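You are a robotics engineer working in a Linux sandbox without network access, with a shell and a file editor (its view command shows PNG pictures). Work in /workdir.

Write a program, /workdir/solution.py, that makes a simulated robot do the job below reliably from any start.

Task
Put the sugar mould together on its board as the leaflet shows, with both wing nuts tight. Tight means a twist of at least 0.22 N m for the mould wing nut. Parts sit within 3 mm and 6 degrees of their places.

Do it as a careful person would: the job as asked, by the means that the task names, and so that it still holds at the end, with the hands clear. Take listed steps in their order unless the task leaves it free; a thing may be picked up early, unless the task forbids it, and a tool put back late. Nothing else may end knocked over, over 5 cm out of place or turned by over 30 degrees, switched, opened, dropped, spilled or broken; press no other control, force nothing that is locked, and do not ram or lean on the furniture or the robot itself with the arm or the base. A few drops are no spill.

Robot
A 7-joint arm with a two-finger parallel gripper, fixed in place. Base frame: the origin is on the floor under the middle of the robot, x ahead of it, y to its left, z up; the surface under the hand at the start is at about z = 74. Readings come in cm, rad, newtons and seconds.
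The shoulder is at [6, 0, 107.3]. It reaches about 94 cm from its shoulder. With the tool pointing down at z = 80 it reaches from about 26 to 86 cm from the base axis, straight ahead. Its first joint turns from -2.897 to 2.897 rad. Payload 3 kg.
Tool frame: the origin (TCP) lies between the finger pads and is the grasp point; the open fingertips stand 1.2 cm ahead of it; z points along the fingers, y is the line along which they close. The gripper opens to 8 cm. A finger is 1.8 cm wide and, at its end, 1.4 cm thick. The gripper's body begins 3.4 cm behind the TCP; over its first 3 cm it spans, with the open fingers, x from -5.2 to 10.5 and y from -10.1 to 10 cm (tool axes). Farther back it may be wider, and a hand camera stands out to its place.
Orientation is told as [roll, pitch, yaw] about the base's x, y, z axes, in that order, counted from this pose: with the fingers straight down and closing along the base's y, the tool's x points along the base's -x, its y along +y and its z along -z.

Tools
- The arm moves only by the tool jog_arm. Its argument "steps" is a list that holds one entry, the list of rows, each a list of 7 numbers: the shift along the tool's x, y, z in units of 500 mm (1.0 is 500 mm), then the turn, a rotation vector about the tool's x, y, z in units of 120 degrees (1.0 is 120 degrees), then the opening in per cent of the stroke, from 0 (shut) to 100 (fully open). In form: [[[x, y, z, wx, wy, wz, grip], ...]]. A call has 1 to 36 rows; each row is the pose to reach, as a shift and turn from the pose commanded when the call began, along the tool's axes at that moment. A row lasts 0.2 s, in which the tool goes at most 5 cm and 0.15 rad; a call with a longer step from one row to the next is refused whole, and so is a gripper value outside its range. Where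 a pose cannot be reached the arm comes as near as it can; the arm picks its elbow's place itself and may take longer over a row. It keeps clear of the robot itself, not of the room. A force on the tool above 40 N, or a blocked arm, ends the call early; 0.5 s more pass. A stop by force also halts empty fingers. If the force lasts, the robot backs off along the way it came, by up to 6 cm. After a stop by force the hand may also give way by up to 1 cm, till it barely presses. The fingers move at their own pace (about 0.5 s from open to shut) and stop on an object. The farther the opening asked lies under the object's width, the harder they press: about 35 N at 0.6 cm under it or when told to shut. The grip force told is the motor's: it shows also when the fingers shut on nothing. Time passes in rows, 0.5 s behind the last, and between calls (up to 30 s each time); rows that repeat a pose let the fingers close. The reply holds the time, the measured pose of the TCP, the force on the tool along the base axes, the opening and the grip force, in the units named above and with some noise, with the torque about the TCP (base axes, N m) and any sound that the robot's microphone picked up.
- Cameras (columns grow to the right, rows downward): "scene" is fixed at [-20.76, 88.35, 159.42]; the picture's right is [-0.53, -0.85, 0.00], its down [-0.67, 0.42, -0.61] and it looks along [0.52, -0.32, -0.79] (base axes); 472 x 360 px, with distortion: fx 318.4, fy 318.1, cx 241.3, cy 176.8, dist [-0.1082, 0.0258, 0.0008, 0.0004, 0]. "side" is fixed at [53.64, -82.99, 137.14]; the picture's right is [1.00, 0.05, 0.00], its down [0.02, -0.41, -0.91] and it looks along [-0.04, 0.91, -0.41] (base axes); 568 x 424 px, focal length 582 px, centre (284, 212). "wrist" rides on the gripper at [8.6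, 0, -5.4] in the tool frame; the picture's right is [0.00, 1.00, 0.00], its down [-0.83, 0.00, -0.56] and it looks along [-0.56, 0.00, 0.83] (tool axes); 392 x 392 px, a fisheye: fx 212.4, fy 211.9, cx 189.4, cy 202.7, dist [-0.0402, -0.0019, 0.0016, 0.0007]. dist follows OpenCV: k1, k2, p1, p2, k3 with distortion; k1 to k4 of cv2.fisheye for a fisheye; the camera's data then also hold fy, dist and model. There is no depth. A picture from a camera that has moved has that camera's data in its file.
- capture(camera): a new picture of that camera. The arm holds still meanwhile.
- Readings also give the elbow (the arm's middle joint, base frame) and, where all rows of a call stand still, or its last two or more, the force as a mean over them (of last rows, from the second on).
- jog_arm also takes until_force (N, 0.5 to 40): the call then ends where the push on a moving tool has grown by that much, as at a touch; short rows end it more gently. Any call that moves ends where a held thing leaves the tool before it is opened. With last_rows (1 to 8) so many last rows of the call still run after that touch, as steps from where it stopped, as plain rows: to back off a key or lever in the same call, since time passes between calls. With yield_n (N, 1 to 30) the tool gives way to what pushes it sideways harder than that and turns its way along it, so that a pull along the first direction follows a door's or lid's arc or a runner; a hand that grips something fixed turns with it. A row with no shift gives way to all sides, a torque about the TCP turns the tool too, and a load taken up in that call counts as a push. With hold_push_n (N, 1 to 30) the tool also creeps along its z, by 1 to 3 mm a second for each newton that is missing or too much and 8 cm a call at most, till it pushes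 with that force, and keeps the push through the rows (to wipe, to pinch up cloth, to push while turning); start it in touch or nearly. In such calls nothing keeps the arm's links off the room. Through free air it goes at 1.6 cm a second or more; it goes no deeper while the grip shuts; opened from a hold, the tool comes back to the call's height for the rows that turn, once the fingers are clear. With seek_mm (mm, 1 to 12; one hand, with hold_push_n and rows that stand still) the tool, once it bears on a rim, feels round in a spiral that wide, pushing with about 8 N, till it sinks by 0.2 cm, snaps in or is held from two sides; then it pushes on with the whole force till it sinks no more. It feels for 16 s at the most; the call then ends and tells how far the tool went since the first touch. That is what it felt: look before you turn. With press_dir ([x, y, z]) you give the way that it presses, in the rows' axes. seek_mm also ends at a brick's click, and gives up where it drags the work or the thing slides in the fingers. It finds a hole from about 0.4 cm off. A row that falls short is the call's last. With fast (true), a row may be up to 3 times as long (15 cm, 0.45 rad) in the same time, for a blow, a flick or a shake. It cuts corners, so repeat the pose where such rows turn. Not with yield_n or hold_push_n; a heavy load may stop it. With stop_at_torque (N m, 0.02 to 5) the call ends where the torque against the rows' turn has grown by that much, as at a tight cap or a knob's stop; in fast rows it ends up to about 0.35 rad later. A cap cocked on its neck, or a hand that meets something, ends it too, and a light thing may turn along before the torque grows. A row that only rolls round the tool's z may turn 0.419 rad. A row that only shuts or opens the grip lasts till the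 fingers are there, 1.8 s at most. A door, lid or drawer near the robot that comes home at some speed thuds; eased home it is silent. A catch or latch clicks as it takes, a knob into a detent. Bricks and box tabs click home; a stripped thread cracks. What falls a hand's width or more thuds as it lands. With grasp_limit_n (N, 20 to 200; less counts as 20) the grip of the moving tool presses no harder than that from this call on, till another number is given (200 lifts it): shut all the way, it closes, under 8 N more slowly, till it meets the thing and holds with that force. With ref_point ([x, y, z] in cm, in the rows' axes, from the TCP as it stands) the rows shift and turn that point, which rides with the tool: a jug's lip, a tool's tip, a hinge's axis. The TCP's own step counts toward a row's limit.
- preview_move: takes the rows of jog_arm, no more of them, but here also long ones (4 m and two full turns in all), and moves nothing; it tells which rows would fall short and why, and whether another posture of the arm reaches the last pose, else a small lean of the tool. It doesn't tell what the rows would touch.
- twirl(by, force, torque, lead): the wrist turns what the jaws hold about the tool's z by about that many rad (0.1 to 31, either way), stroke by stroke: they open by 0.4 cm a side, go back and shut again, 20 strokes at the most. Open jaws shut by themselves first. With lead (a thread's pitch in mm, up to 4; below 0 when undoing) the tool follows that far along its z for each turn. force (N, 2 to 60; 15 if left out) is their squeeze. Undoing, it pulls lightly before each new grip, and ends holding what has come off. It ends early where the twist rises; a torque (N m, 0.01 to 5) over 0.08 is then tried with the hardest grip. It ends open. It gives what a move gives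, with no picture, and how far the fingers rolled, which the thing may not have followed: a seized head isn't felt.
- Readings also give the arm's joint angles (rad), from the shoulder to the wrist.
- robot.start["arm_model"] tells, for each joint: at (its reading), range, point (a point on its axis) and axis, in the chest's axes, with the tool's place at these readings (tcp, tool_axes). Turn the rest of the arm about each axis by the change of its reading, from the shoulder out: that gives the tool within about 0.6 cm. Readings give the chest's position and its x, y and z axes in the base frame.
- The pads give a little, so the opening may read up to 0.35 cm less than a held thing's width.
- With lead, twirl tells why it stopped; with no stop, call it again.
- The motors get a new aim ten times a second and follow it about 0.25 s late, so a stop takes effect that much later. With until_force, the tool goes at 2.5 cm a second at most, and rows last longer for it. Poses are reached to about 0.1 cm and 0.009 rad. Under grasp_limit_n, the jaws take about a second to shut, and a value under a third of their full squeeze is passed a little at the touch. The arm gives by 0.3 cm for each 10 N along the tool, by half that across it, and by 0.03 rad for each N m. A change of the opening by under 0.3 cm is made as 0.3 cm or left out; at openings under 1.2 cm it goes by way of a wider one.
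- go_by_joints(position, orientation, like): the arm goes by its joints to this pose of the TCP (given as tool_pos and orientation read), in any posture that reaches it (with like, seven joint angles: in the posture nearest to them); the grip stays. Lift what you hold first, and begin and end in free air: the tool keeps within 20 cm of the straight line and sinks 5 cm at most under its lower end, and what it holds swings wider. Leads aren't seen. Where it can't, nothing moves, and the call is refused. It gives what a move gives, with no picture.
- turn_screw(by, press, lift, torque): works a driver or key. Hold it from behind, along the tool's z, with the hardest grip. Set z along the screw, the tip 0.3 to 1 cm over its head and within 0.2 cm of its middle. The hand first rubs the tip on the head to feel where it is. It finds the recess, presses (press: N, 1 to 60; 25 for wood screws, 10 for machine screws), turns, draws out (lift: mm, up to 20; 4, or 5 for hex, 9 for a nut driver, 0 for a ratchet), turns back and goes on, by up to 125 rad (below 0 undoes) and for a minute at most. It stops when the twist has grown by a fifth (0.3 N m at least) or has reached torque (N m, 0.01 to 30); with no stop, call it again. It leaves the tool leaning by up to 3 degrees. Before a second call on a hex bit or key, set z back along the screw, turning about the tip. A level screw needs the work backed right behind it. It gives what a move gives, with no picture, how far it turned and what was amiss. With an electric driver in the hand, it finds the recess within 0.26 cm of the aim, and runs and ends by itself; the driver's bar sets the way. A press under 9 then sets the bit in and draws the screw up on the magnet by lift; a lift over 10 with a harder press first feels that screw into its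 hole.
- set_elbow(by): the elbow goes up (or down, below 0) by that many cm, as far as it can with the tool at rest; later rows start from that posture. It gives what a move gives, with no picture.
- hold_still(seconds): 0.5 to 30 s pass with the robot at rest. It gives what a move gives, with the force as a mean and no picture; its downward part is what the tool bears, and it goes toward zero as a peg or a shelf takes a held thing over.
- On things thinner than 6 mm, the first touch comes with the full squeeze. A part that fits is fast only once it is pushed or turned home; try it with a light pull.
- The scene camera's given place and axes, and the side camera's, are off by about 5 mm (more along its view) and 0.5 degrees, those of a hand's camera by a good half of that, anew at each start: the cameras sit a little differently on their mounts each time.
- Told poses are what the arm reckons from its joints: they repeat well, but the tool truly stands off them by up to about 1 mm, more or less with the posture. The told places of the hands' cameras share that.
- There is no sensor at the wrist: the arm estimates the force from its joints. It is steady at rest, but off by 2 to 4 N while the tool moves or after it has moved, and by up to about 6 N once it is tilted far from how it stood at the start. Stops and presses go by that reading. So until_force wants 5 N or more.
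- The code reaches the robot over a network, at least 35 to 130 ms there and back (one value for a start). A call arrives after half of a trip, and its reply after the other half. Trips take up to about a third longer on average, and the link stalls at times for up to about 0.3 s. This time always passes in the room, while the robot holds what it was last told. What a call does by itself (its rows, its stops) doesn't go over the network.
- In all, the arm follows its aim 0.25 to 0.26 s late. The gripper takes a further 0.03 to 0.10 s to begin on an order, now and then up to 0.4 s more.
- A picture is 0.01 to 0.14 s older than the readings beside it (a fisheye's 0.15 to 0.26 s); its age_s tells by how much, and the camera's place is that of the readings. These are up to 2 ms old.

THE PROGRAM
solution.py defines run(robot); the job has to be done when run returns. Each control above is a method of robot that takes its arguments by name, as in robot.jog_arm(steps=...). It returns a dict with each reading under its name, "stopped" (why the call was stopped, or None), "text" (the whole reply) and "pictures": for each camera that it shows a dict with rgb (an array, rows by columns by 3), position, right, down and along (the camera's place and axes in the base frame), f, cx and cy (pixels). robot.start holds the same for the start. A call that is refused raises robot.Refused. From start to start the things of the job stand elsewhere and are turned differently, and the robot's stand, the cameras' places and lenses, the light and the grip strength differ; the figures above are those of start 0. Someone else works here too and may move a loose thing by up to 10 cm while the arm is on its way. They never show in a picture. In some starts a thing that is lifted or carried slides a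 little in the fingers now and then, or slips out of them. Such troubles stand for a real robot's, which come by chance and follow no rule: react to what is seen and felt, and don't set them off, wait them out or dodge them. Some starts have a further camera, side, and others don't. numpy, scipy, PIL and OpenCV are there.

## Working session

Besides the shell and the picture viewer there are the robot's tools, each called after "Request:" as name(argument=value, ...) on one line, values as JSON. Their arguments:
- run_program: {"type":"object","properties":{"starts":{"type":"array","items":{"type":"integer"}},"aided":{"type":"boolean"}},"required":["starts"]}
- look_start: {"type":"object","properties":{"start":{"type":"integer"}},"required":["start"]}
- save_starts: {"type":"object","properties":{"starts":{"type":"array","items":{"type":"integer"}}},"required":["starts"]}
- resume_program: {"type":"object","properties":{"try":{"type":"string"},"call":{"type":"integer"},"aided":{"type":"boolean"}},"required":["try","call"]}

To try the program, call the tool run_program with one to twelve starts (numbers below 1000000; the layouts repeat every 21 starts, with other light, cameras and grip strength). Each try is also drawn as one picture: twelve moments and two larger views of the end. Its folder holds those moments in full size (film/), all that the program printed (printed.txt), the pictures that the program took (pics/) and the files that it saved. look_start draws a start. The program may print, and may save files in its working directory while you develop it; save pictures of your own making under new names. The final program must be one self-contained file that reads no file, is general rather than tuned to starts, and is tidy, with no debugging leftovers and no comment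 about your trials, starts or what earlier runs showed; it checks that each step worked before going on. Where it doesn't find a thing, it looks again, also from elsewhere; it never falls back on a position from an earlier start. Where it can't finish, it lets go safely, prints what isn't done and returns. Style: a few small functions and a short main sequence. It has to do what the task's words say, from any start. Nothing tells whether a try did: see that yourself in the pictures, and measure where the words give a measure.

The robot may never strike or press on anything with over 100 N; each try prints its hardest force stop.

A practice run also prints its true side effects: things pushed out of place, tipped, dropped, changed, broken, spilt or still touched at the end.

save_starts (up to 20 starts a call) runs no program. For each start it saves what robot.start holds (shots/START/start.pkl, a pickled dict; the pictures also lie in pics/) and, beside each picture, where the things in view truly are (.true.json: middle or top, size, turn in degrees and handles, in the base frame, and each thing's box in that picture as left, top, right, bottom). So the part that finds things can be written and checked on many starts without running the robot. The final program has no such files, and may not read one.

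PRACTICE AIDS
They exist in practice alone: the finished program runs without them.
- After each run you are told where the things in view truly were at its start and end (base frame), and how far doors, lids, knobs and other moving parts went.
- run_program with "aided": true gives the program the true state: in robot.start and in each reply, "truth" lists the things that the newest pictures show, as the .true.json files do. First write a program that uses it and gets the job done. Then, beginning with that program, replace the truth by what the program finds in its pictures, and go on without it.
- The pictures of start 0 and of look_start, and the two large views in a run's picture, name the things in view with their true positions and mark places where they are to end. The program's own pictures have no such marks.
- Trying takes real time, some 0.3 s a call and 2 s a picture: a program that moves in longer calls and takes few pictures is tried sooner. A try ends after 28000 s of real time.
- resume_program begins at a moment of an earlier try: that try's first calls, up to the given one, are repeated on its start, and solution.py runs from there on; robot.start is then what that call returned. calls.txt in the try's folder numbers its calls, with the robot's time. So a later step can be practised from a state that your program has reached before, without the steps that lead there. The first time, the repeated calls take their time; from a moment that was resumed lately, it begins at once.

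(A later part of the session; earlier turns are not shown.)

```bash
cd /workdir; ls; wc -l src/*.py
```

```text
cal.pkl
d2.py
dv.py
find_test.py
found.pkl
mk.sh
pics
plan_test.py
runs
shots
show.py
solution.py
src
start0
up.py
v
   38 src/arm0.py
   27 src/board0.py
   34 src/dev.py
   53 src/geo.py
   77 src/p0_head.py
  174 src/p1_shapes.py
  151 src/p2_fit.py
   93 src/p3_find.py
   79 src/p4_arm.py
   92 src/p5_plan.py
   29 src/p6_bench.py
  100 src/p7_job.py
   74 src/p8_act.py
   17 src/x1.py
   20 src/x2.py
    8 src/x3.py
   25 src/x4.py
   25 src/x5.py
 1116 total
```

```bash
cd /workdir; cat src/p0_head.py src/p1_shapes.py src/p2_fit.py
```

```text
"""Assembles the sugar mould: rails, pegs, end blocks, slats, combs, clamp bars, wing nuts.

Lengths are in cm and angles in rad. A pose is a 4 x 4 matrix in the base frame.
"""
import copy
import functools
import itertools
from dataclasses import dataclass, field

import cv2
import numpy as np
from numpy.linalg import inv, norm
from scipy import ndimage
from scipy.spatial import ConvexHull, cKDTree
from scipy.spatial.transform import Rotation

PI = np.pi
TABLE = 74.0
SHOULDER = np.array([6.0, 0.0, 107.3])
FINGERS_DOWN = np.diag([-1.0, 1.0, -1.0, 1.0])


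# ---------------------------------------------------------------- poses

def pose(place=(0, 0, 0), axes=np.eye(3)):
    T = np.eye(4)
    T[:3, :3], T[:3, 3] = axes, place
    return T


def shift(x=0.0, y=0.0, z=0.0):
    return pose((x, y, z))


def turn(axis, angle):
    return pose(axes=Rotation.from_euler(axis, angle).as_matrix())


def nudge(six):
    """The pose given by a shift and a rotation vector."""
    return pose(six[:3], cv2.Rodrigues(np.array(six[3:], float))[0])


def gap(A, B):
    """The shift and rotation vector that lead from pose A to pose B, in A's axes."""
    D = inv(A) @ B
    return np.r_[D[:3, 3], Rotation.from_matrix(D[:3, :3]).as_rotvec()]


def apply(T, points):
    return np.asarray(points) @ T[:3, :3].T + T[:3, 3]


def flat(x, y, yaw=0.0, z=TABLE):
    return shift(x, y, z) @ turn("z", yaw)


def wrap(angle):
    return (angle + PI) % (2 * PI) - PI


def unit(v):
    return v / (norm(v, axis=-1, keepdims=True) + 1e-12)


def bearing(point):
    return np.arctan2(point[..., 1] - SHOULDER[1], point[..., 0] - SHOULDER[0])


def line(poses, step):
    """Poses that lead in even steps from the first pose through the others."""
    path = []
    for A, B in zip(poses, poses[1:]):
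        way = gap(A, B)
        n = int(max(norm(way[:3]) / step, norm(way[3:]) / 0.12)) + 1
        path += [A @ nudge(way * (i + 1) / n) for i in range(n)]
    return path


# ---------------------------------------------------------------- shapes

def box(xs, ys, zs):
    return np.array(list(itertools.product(xs, ys, zs)), float)


def lathe(*rings, x=0.0, y=0.0):
    """A round piece about the z axis; each ring is (radius, height)."""
    a = np.arange(24) * PI / 12
    return np.vstack([np.c_[x + r * np.cos(a), y + r * np.sin(a), np.full(24, z)] for r, z in rings])


def lands(half, notches):
    """What is left of the span -half..half between the notches (middle, width)."""
    cuts = sorted([-half, half] + [m + s * w / 2 for m, w in notches for s in (-1, 1)])
    return list(zip(cuts[::2], cuts[1::2]))


def both(half):
    return -half, half


class Shape:
    """A union of convex pieces, with points sampled along its edges and the rims of its holes."""

    def __init__(self, pieces, holes=(), step=0.25):
        hulls = [ConvexHull(p) for p in pieces]
        self.faces = [np.unique(h.equations.round(6) + 0.0, axis=0) for h in hulls]
        self.corners = np.vstack(pieces)
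        self.low, self.high = self.corners.min(0), self.corners.max(0)
        rows = np.vstack([self.edges(h, step) for h in hulls] + [self.rim(*h) for h in holes])
        p, a, b = rows[:, :3], rows[:, 6:9], rows[:, 9:]
        buried = self.holds(p + 0.02 * a - 0.01 * b) | self.holds(p + 0.02 * b - 0.01 * a) | self.holds(p + 0.02 * (a + b))
        self.points, self.tangents, self.face_a, self.face_b = np.hsplit(rows[~buried], 4)

    def joined(self, other, T):
        """This shape together with another that lies at T."""
        both_, R = copy.copy(self), T[:3, :3].T
        both_.faces = self.faces + [f @ inv(T) for f in other.faces]
        both_.points = np.vstack([self.points, apply(T, other.points)])
        for name in ("tangents", "face_a", "face_b"):
            setattr(both_, name, np.vstack([getattr(self, name), getattr(other, name) @ R]))
        return both_

    def cloud(self):
        """Points on the edges and faces, for keeping clear of the shape."""
        grid = box(*[np.linspace(a, b, int((b - a) / 1.2) + 2) for a, b in zip(self.low, self.high)])
        return np.vstack([self.points[::2], self.corners, grid[self.distance(grid) < 0.01]])

    @staticmethod
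    def edges(hull, step):
        rows = []
        for i, neighbours in enumerate(hull.neighbors):
            for k, j in enumerate(neighbours):
                a, b = hull.equations[i, :3], hull.equations[j, :3]
                if j > i and a @ b < 0.9999:
                    p, q = hull.points[np.delete(hull.simplices[i], k)]
                    n = max(1, round(norm(q - p) / step))
                    rows += [np.r_[p + (q - p) * (m + 0.5) / n, unit(q - p), a, b] for m in range(n)]
        return np.array(rows)

    @staticmethod
    def rim(x, y, z, radius):
        out = np.array([(np.cos(a), np.sin(a), 0) for a in np.arange(16) * PI / 8])
        up = np.tile([0.0, 0.0, 1.0], (16, 1))
        return np.c_[[x, y, z + 0.015] + radius * out, np.cross(up, out), up, -out]

    def holds(self, points):
        return np.any([(points @ f[:, :3].T + f[:, 3]).max(1) < 0 for f in self.faces], axis=0)

    def hides(self, eye, points):
        """Which of the points lie behind this shape, as seen from the eye."""
        hidden = np.zeros(len(points), bool)
        for f in self.faces:
            start, slope = f[:, :3] @ eye + f[:, 3], (points - eye) @ f[:, :3].T + 1e-12
            cross = -start / slope
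            hidden |= np.where(slope < 0, cross, 0).max(1, initial=0) < np.where(slope > 0, cross, 1).min(1, initial=1)
        return hidden

    def distance(self, points):
        """The distance of each point from the shape (about; below zero inside)."""
        return np.min([(points @ f[:, :3].T + f[:, 3]).max(1) for f in self.faces], axis=0)


def hand_pieces(opening):
    """The gripper's convex pieces in the tool frame: two fingers, body, boxes, flange."""
    pieces = []
    for s in (-1, 1):
        def slab(y0, y1, z):
            return box(both(1.0), (s * (opening / 2 + y0), s * (opening / 2 + y1)), [z])
        pieces += [np.vstack([slab(0, 1.45, 1.15), slab(0, 1.45, -0.85)]),
                   np.vstack([slab(0.8, 1.5, -0.85), slab(1.7, 2.6, -2.5)]),
                   np.vstack([slab(0.9, 2.6, -2.5), slab(0.9, 2.6, -3.6)])]
    body = np.vstack([box(both(x), both(10.3), [z]) for x, z in ((1.9, -3.4), (2.6, -5.5), (3.2, -11.5))])
    return pieces + [body, box((-5.3, -2.6), both(2.5), (-8.6, -4.6)), box((7.9, 11.1), both(1.5), (-8.6, -5.1)),
                     lathe((4.6, -11.0), (4.6, -24.0))]


@functools.lru_cache(None)
def hand(opening):
    """The fingers and the rest of the gripper, as two shapes."""
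    pieces = hand_pieces(opening)
    return Shape(pieces[:6], step=50), Shape(pieces[6:], step=50)


# Each part has its origin under its middle, with x along its length. A peg's origin is under its head.
DECK, GROOVE, STUD_TOP = 2.4, 2.0, 7.6        # heights over the table: board's top, grooves' floor, studs' tips
RAIL_Y, STUD_X, PEG_X, COMB_Y = 7.9, 13.4, 6.3, 2.4
SLAT_XS = (-8.4, -4.2, 0.0, 4.2, 8.4)

BOARD = Shape([box(both(17.0), both(10.5), (0, GROOVE))]
              + [box(both(17.0), ys, (GROOVE, DECK)) for ys in lands(10.5, [(y, 2.38) for y in both(RAIL_Y)])]
              + [box((s * 15.7, s * 17.0), (y - 1.19, y + 1.19), (GROOVE, DECK)) for s in (-1, 1) for y in both(RAIL_Y)],
              [(x, y, GROOVE, 0.47) for x in both(PEG_X) for y in both(RAIL_Y)], step=0.4)
STUDS = Shape([lathe((0.4, DECK), (0.4, STUD_TOP), x=x) for x in both(STUD_X)])
RAIL = Shape([box(both(15.6), (-1.1, 0.5), (0, 3.2))]
             + [box(xs, (0.5, 1.1), (0, 3.2))
                for xs in lands(15.6, [(x, 0.95) for x in SLAT_XS] + [(x, 2.55) for x in both(STUD_X)])],
             [(x, 0, 3.2, 0.5) for x in both(PEG_X)])
BLOCK = Shape([box(both(7.325), (-1.2, 0.52), (0, 2.8))]
              + [box(xs, (0.52, 1.2), (0, 2.8)) for xs in lands(7.325, [(x, 1.0) for x in both(COMB_Y)])],
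              [(0, 0, 2.8, 0.53)])
SLAT = Shape([box(both(7.325), both(0.395), (0, 1.35))]
             + [box(xs, both(0.395), (1.35, 2.8)) for xs in lands(7.325, [(x, 1.0) for x in both(COMB_Y)])])
COMB = Shape([box(both(12.8), both(0.395), (1.45, 2.8))]
             + [box(xs, both(0.395), (0, 1.45)) for xs in lands(12.8, [(x, 1.0) for x in SLAT_XS])])
BAR = Shape([box(both(9.9), both(1.3), (0.8, 2.0))] + [box((s * 9.15, s * 9.9), both(1.3), (0, 0.8)) for s in (-1, 1)],
            [(0, 0, 2.0, 0.54)])
PEG = Shape([lathe((0.9, 0), (0.9, 1.6)), lathe((0.46, 0), (0.46, -4.05), (0.26, -4.4))], step=0.15)
WING = ((0.75, 0.3), (1.93, 0.95), (2.1, 1.65), (1.93, 2.22), (1.3, 2.22), (0.75, 1.15))
NUT = Shape([lathe((0.8, 0), (0.8, 1.2))]
            + [np.array([(s * x, y, z) for x, z in WING for y in both(0.15)]) for s in (-1, 1)], step=0.15)
LEAFLET = Shape([box(both(21.0), (0, 29.7), (-0.3, 0))], step=0.5)       # leans back; origin at its lower edge
LEAFLET_FOOT = Shape([box(both(21.0), both(1.0), (0, 0.5))])
PEG_STAND = Shape([box(both(4.0), both(4.0), (0, 2.4))])


@dataclass(eq=False)
class Kind:
    """A kind of part. slack and slide hold six freedoms, in the part's own axes."""
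    name: str
    shape: Shape
    colour: str
    seats: list                 # its places in the board's frame
    turns: int                  # in how many ways, turned about the upright, it fits a place
    stops: tuple                # heights over its seat where it is lined up, and the last one, where it is let go
    rest: np.ndarray = field(default_factory=shift)         # how it rests on the table
    slack: tuple = (0.5, 0.5, 0.1, 0.005, 0.005, 0.05)      # how far a coarse sighting may be off
    slide: tuple = (0.5, 0.1, 0.2, 0.02, 0.08, 0.015)       # how far it may be off in the fingers


RAILS = Kind("side rail", RAIL, "brown", [flat(0, RAIL_Y, PI, GROOVE), flat(0, -RAIL_Y, 0, GROOVE)], 1, (1.4, 0))
PEGS = Kind("locking peg", PEG, "yellow", [shift(x, y, 5.2) for y in (RAIL_Y, -RAIL_Y) for x in both(PEG_X)], 24, (5.2, 3.0),
            shift(z=0.9) @ turn("x", 1.462), (0.5, 0.04, 0.5, 0.01, 0.2, 0), (0.1, 0.15, 0.15, 0.05, 0.02, 0))
BLOCKS = Kind("end block", BLOCK, "rust", [flat(s * STUD_X, 0, s * PI / 2, DECK) for s in (-1, 1)], 1, (6.0, 3.5, 0))
SLATS = Kind("cross slat", SLAT, "beech", [flat(x, 0, PI / 2, DECK) for x in SLAT_XS], 2, (3.6, 0), shift(z=0.2))
COMBS = Kind("long comb", COMB, "rust", [shift(0, y, DECK) for y in both(COMB_Y)], 2, (3.6, 0), shift(z=0.2))
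BARS = Kind("clamp bar", BAR, "red", [flat(x, 0, PI / 2, 4.4) for x in both(STUD_X)], 2, (3.3, 0))
NUTS = Kind("wing nut", NUT, "yellow", [shift(x, 0, 6.4) for x in both(STUD_X)], 24, (2.0, 1.0),
            shift(z=0.8) @ turn("x", PI / 2), (0.5, 0.04, 0.5, 0.05, 0.2, 0.1), (0.1, 0.15, 0.15, 0.08, 0.05, 0.05))
KINDS = (RAILS, PEGS, BLOCKS, SLATS, COMBS, BARS, NUTS)


@dataclass(eq=False)
class Part:
    kind: Kind
    pose: np.ndarray

    @property
    def cloud(self):
        return apply(self.pose, self.kind.shape.cloud)


# ---------------------------------------------------------------- pictures and fitting

# log(red / green), log(green / blue) and log(brightness), each counted from the table's
TINTS = {"table": (0, 0, 0), "brown": (0.41, -0.04, -0.15), "rust": (0.72, 0.09, 0.15), "red": (1.03, -0.11, 0.35),
         "beech": (0.44, 0.2, 0.65), "yellow": (0.42, 0.56, 0.5), "pale": (0.28, -0.03, 0.65)}


class View:
    """One picture with its camera. For the wrist camera, mount corrects the told camera pose."""

    def __init__(self, picture, tool=None, opening=8.0, mount=np.eye(4)):
        self.rgb = picture["rgb"].astype(np.float32)
        self.told = pose(picture["position"], np.c_[picture["right"], picture["down"], picture["along"]])
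        self.focal = np.array([picture["f"], picture.get("fy", picture["f"])])
        self.centre = np.array([picture["cx"], picture["cy"]])
        self.dist = np.r_[picture.get("dist", []), np.zeros(5)]
        self.fisheye = picture.get("model") == "fisheye"
        self.tool, self.mount = tool, mount
        self.hand = None if tool is None else Shape(hand_pieces(opening)[:7], step=50)

    @property
    def camera(self):
        return self.told @ self.mount

    def pixels(self, seen):
        """Pixel positions of points given in the camera's axes."""
        k, r = self.dist, np.hypot(seen[..., 0], seen[..., 1]) + 1e-9
        if self.fisheye:
            a = np.arctan2(r, seen[..., 2])
            bent = a * (1 + np.polyval([k[3], k[2], k[1], k[0], 0], a * a))
        else:
            a = np.minimum(r / np.maximum(seen[..., 2], 1e-3), 1.5)
            bent = a * (1 + np.polyval([k[4], k[1], k[0], 0], a * a))
        return self.centre + self.focal * seen[..., :2] * (bent / r)[..., None]

    def project(self, points):
        return self.pixels(apply(inv(self.camera), points))

    @staticmethod
    def sample(px, image, how=cv2.INTER_LINEAR):
        return cv2.remap(image, px.astype(np.float32), None, how)

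    def colours(self):
        """For each of the known colours, a picture of how likely each pixel is to have it."""
        red, green, blue = np.log(cv2.GaussianBlur(self.rgb, (0, 0), 0.7) + 6).transpose(2, 0, 1)
        tint = np.dstack([red - green, green - blue, (red + green + blue) / 3])
        lit = tint[(tint[..., 2] > 3) & (tint[..., 1] > 0)]
        tint -= np.median(lit[lit[:, 0] < np.percentile(lit[:, 0], 5) + 0.08], axis=0)
        odds = {name: 1 / (1 + (((tint - t) / (0.07, 0.06, 0.5)) ** 2).sum(2)) ** 4 for name, t in TINTS.items()}
        total = sum(odds.values())
        return {name: (o / total).astype(np.float32) for name, o in odds.items()}

    def shows(self, points):
        """Which points (base frame) lie inside the picture and not behind the gripper."""
        px = self.project(points)
        inside = ((px > 4) & (px < np.array(self.rgb.shape[1::-1]) - 5)).all(1)
        if self.fisheye:
            inside &= norm(px - self.centre, axis=1) < 0.93 * self.focal[0]
        if self.hand:
            to_tool = inv(self.tool)
            inside &= ~self.hand.hides(apply(to_tool, self.camera[:3, 3]), apply(to_tool, points))
        return inside


def outline(view, shape, T, others=(), outer=False):
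    """Indices of the shape's edge points that the view shows, if the shape lies at T. outer: its silhouette only."""
    eye = apply(inv(T), view.camera[:3, 3])
    sight = unit(eye - shape.points)
    a, b = (sight * shape.face_a).sum(1), (sight * shape.face_b).sum(1)
    crease = ((shape.face_a * shape.face_b).sum(1) < 0.6) & (a > 0)
    index = np.flatnonzero((a * b < 0) | (crease & (not outer)))
    lifted = shape.points[index] + 0.02 * (shape.face_a[index] + shape.face_b[index])
    index, lifted = (x[view.shows(apply(T, lifted))] for x in (index, lifted))
    clear = ~shape.hides(eye, lifted - 50 * outer * sight[index])
    for other, U in others:
        clear &= ~other.hides(apply(inv(U), view.camera[:3, 3]), apply(inv(U) @ T, lifted))
    return index[clear]


def find_edges(view, shape, T, index, reach, ground=()):
    """Looks across each edge, within reach (cm), for the sharpest change of colour or for where the ground begins.

    Gives the edge points, the picture's normals there, the pixels found and the contrast.
    """
    points = shape.points[index]
    px = view.project(apply(T, points))
    along = unit(view.project(apply(T, points + 0.02 * shape.tangents[index])) - px)
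    across = along[:, ::-1] * [1, -1]
    outward = view.project(apply(T, points + 0.02 * (shape.face_a + shape.face_b)[index])) - px
    across[(across * outward).sum(1) < 0] *= -1
    span = np.clip(reach * view.focal[0] / norm(apply(T, points) - view.camera[:3, 3], axis=1), 1.6, 20)
    steps = np.arange(-np.ceil(span.max()) - 2, np.ceil(span.max()) + 2.1, 0.5)
    ray = px[:, None] + steps[:, None] * across[:, None]
    image = sum(view.colours[colour] for colour in ground) if ground else view.rgb
    profile = sum(view.sample(ray + s * along[:, None], image, cv2.INTER_CUBIC) for s in (-0.8, 0, 0.8)) / 3
    slope = ndimage.gaussian_filter1d(profile, 1.2, axis=1, order=1) * 2
    if ground:
        slope = slope * (slope > 0.1)
    else:
        slope = np.sqrt((slope ** 2).sum(2) + 3 * ((slope - slope.mean(2, keepdims=True)) ** 2).sum(2))
        slope /= profile.mean((1, 2))[:, None] + 15
    peak = (slope >= np.roll(slope, 1, 1)) & (slope > np.roll(slope, -1, 1)) & (abs(steps) <= span[:, None])
    merit = np.sqrt(slope) * peak * np.exp(-0.7 * (steps / span[:, None]) ** 2)
    best, rows = merit.argmax(1).clip(1, len(steps) - 2), np.arange(len(px))
    left, top, right = (slope[rows, best + d] for d in (-1, 0, 1))
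    offset = steps[best] + 0.25 * ((left - right) / (left - 2 * top + right - 1e-9)).clip(-1, 1)
    contrast = top * (merit.max(1) > 0)
    pairs = cKDTree(px).query_pairs(6, output_type="ndarray")
    i, j = np.r_[pairs, pairs[:, ::-1]].T
    apart = abs(((px[j] - px[i]) * across[i]).sum(1))
    contrast[i[(apart > 0.5) & (apart < 2.2) & (abs((along[i] * along[j]).sum(1)) > 0.97)]] *= 0.2
    return points, across, px + offset[:, None] * across, contrast


def fit(shape, T, views, spread, reaches=(0.3, 0.15, 0.06), others=(), ground=(), mount_spread=(0,) * 6):
    """Moves the shape from pose T till its edges lie on those in the views. Gives the pose and the share that do.

    spread is how far each of the six freedoms (shape's axes) may be off. With ground, the longer reaches look for
    the shape's silhouette against these colours. With mount_spread the views' camera mount is fitted too.
    """
    spread, state, mounts = np.r_[spread, mount_spread], np.zeros(12), [view.mount for view in views]
    free = np.flatnonzero(spread)

    def misses(state):
        placed, moved = T @ nudge(state[:6]), nudge(state[6:])
        return np.concatenate([((view.pixels(apply(inv(view.told @ mount @ moved) @ placed, p)) - px) * n).sum(1)
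                               for view, mount, (p, n, px, _) in found])

    for reach in reaches:
        placed, found, against = T @ nudge(state[:6]), [], ground if reach > 0.35 else ()
        for view, mount in zip(views, mounts):
            index = outline(view, shape, placed, others, bool(against))
            if len(index) > 5:
                found.append((view, mount, find_edges(view, shape, placed, index, reach, against)))
        if not found:
            return T, 0.0
        contrast = np.concatenate([edges[3] for _, _, edges in found])
        trust = np.clip(contrast / 0.25, 0, 1) ** 2
        for _ in range(4):
            miss = misses(state)
            J = np.array([misses(state + 1e-4 * np.eye(12)[k]) - miss for k in free]).T / 1e-4
            scale = max(0.3, 4 * reach, 1.2 * np.median(abs(miss[trust >= min(0.1, trust.max())])))
            weight = trust / (1 + (miss / (1.5 * scale)) ** 2) ** 2 / (3 * scale) ** 2
            H = J.T @ (J * weight[:, None]) + np.diag(spread[free] ** -2.0)
            state[free] -= np.linalg.solve(H, J.T @ (weight * miss) + state[free] / spread[free] ** 2)
        for view, mount in zip(views, mounts):
            view.mount = mount @ nudge(state[6:])
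    return T @ nudge(state[:6]), np.mean((abs(misses(state)) < 0.7) & (contrast > 0.05))
```

```bash
cd /workdir; cat src/p3_find.py src/p4_arm.py
```

```text
# ---------------------------------------------------------------- finding things

class Chart:
    """A map of a patch of the table, seen from above; xs and ys are its limits in the given frame."""

    def __init__(self, views, frame, xs, ys, cell=0.2):
        self.views, self.frame, self.cell = views, frame, cell
        self.x, self.y = np.meshgrid(np.arange(*xs, cell), np.arange(*ys, cell))
        self.layers = {}

    def cells(self, height):
        return apply(self.frame, np.dstack([self.x, self.y, np.full_like(self.x, height)]))

    def layer(self, height):
        """For each view: where the cells lie in its picture, and how well it sees them."""
        if height not in self.layers:
            cells, self.layers[height] = self.cells(height), []
            coarse = cells[::5, ::5]
            for view in self.views:
                seen = view.shows(coarse.reshape(-1, 3)).reshape(coarse.shape[:2])
                steep = unit(view.camera[:3, 3] - coarse)[..., 2].clip(0)
                weight = cv2.resize(ndimage.minimum_filter(seen, 3) * steep ** 6, cells.shape[1::-1])
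                self.layers[height].append((view, view.project(cells), weight))
        return self.layers[height]

    def paint(self, colours, height):
        """How well the views agree that each cell has one of these colours at this height."""
        agree, weights = 0, 1e-4
        for view, px, weight in self.layer(height):
            agree = agree + weight * np.log1p(6 * view.sample(px, sum(view.colours[c] for c in colours)))
            weights = weights + weight
        return (np.expm1(agree / weights) / 6).astype(np.float32)

    def match(self, painted, shape, rest, count, rim=1.3):
        """The places where the resting shape's outline best fits the paint, as (score, pose)."""
        reach = int((norm(shape.corners, axis=1).max() + rim) / self.cell) + 1
        spots = np.dstack(np.meshgrid(*[np.arange(-reach, reach + 1) * self.cell] * 2, 0.0))
        inside = shape.hides(apply(inv(rest), (0, 0, 1e4)), apply(inv(rest), spots.reshape(-1, 3)))
        inside = inside.reshape(spots.shape[:2])
        away = ndimage.distance_transform_edt(~inside) * self.cell
        around = (away > 0.25) & (away < rim)
        stencil = (inside / inside.sum() - around / around.sum()).astype(np.float32)
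        best, yaws = np.full_like(painted, -1), np.zeros_like(painted)
        for yaw in np.arange(0, 2 * PI, 2.5 / reach):
            turning = cv2.getRotationMatrix2D((reach, reach), -np.degrees(yaw), 1)
            score = cv2.filter2D(painted, -1, cv2.warpAffine(stencil, turning, stencil.shape))
            yaws[score > best], best = yaw, np.maximum(best, score)
        peaks = np.argwhere(best == ndimage.maximum_filter(best, int(3 / self.cell)))
        peaks = sorted(map(tuple, peaks), key=lambda p: -best[p])[:count]
        return [(best[p], self.frame @ flat(self.x[p], self.y[p], yaws[p], 0) @ rest) for p in peaks]


def near(views, T, radius=30):
    return [v for v in views if norm(v.camera[:2, 3] - T[:2, 3]) < radius] or views


def pin_down(kind, T, views):
    """Fits a part that was coarsely sighted at T, also turned end for end. Gives (pose, share)."""
    middle = apply(T, (kind.shape.low + kind.shape.high) / 2)
    turned = shift(*middle) @ turn("z", PI) @ shift(*-middle) @ T
    fits = [fit(kind.shape, U, near(views, T), kind.slack, (1.0, 0.5, 0.2, 0.08), ground=("table", "pale"))
            for U in ([T] if kind.turns == 2 else [T, turned])]
    return max(fits, key=lambda f: f[1])


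def find_leaflet(chart):
    """The leaflet, by its lower edge behind the board."""
    paper = chart.paint(["pale"], 0.2) * (chart.y > 12) * (abs(chart.x) < 45)
    T = chart.match(paper, LEAFLET_FOOT, shift(), 1, rim=2.5)[0][1]
    if T[:3, 1] @ chart.frame[:3, 1] < 0:
        T = T @ turn("z", PI)
    T = T @ shift(0, -1.0, 0.2) @ turn("x", PI / 3)
    return fit(LEAFLET, T, chart.views, (1, 0.5, 0.5, 0.05, 0.03, 0.03), (1.5, 0.8, 0.4, 0.15), ground=["table"])[0]


def find_parts(chart, free, wanted):
    """The loose parts on the free cells of the chart; wanted tells how many of each kind there are."""
    sightings, parts = [], []
    for kind in KINDS:
        height = 0.9 if kind.colour == "yellow" else kind.shape.high[2]
        painted = chart.paint([kind.colour], round(height, 1)) * free
        sightings += [(score, kind, T) for score, T in chart.match(painted, kind.shape, kind.rest, wanted[kind] + 4)]
    for score, kind, T in sorted(sightings, key=lambda s: -s[0]):
        middle = apply(T, (kind.shape.low + kind.shape.high) / 2)
        taken = any(norm(p.cloud - middle, axis=1).min() < 1.5 for p in parts)
        if score > 0.3 and not taken and sum(p.kind is kind for p in parts) < wanted[kind]:
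            T, share = pin_down(kind, T, chart.views)
            if share > 0.3:
                parts.append(Part(kind, T))
                parts[-1].info = score, share
    return parts


# ---------------------------------------------------------------- the arm

class Joints:
    """The arm's kinematics, for many postures at once."""

    def __init__(self, start, tool):
        model, chest = start["arm_model"], pose(start["chest position"], np.transpose(start["chest axes"]))
        self.at, self.tool = np.array(model["at"]), tool
        self.low, self.high = np.transpose(model["range"])
        self.points, self.axes = apply(chest, model["point"]), unit(np.array(model["axis"]) @ chest[:3, :3].T)

    def forward(self, q):
        """The tool's pose, a point on each joint's axis, and the axes."""
        T, points, axes = np.tile(np.eye(4), (len(q), 1, 1)), [], []
        for angle, point, axis in zip((q - self.at).T, self.points, self.axes):
            points.append(T[:, :3, :3] @ point + T[:, :3, 3])
            axes.append(T[:, :3, :3] @ axis)
            step = np.tile(np.eye(4), (len(q), 1, 1))
            step[:, :3, :3] = Rotation.from_rotvec(np.outer(angle, axis)).as_matrix()
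            step[:, :3, 3] = point - step[:, :3, :3] @ point
            T = T @ step
        return T @ self.tool, np.stack(points, 1), np.stack(axes, 1)

    def inverse(self, tools, seeds=None):
        """Elbow-up postures for these tool poses, and how far each keeps from the arm's limits (below 0: none)."""
        tools = np.array(tools)
        if seeds is None:
            azimuth = bearing(tools[:, :3, 3])
            heading = np.arctan2(tools[:, 1, 1] - tools[:, 1, 0], tools[:, 0, 1] - tools[:, 0, 0]) - PI / 4
            middle = (self.low[6] + self.high[6]) / 2
            seeds = np.tile([0, 0.3, 0, 1.8, 0, 1.1, 0], (len(tools), 1))
            seeds[:, 0], seeds[:, 6] = azimuth, middle + wrap(azimuth - heading - middle)
        q, ease = np.array(seeds), np.array([1, 1, 0.1, 1, 1, 1, 1])
        for _ in range(30):
            T, points, axes = self.forward(q)
            twist = Rotation.from_matrix(tools[:, :3, :3] @ T[:, :3, :3].transpose(0, 2, 1)).as_rotvec()
            miss = np.c_[tools[:, :3, 3] - T[:, :3, 3], 20 * twist]
            J = np.dstack([np.cross(axes, T[:, None, :3, 3] - points), 20 * axes]) * ease[:, None]
            step = (J @ np.linalg.solve(J.transpose(0, 2, 1) @ J + np.eye(6), miss[..., None]))[..., 0] * ease
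            q = np.clip(q + step / np.maximum(1, abs(step).max(1, keepdims=True) / 0.4), self.low, self.high)
        margin = np.minimum(q - self.low, self.high - q)
        margin[:, 3] = np.minimum(margin[:, 3], q[:, 3] - 0.47)
        return q, np.where(norm(miss, axis=1) < 0.1, margin.min(1), -1.0)


class Arm:
    """Moves the robot and keeps what it last told."""

    def __init__(self, robot):
        self.robot, self.mount, self.grip = robot, np.eye(4), 8.0
        self.note(robot.start)
        self.joints = Joints(robot.start, self.tool)

    def note(self, reply):
        self.reply, self.opening, self.q = reply, reply["gripper_width"], np.array(reply["joint angles"])
        self.tool = pose(reply["tool_pos"], Rotation.from_euler("xyz", reply["orientation"]).as_matrix()) @ FINGERS_DOWN
        return not reply["stopped"] and "out of reach" not in reply["text"]

    def follow(self, path, **options):
        """Goes through the poses, one to a row. False if the arm was stopped or fell short."""
        for first in range(0, len(path), 36):
            steps = [gap(self.tool, T) for T in path[first:first + 36]]
            rows = [[*s[:3] / 50, *s[3:] / np.radians(120), self.grip / 0.08] for s in steps]
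            if not self.note(self.robot.jog_arm(steps=[np.array(rows).tolist()], **options)):
                return False
        return True

    def move(self, *poses, step=2.5, **options):
        """Goes in straight lines through the poses and comes to rest."""
        return self.follow(line([self.tool, *poses], step) + [poses[-1]], **options)

        self.grip = opening
        return self.follow([self.tool] * 4)

    def look(self):
        return View(self.robot.capture(camera="wrist")["pictures"]["wrist"], self.tool, self.opening, self.mount)
```

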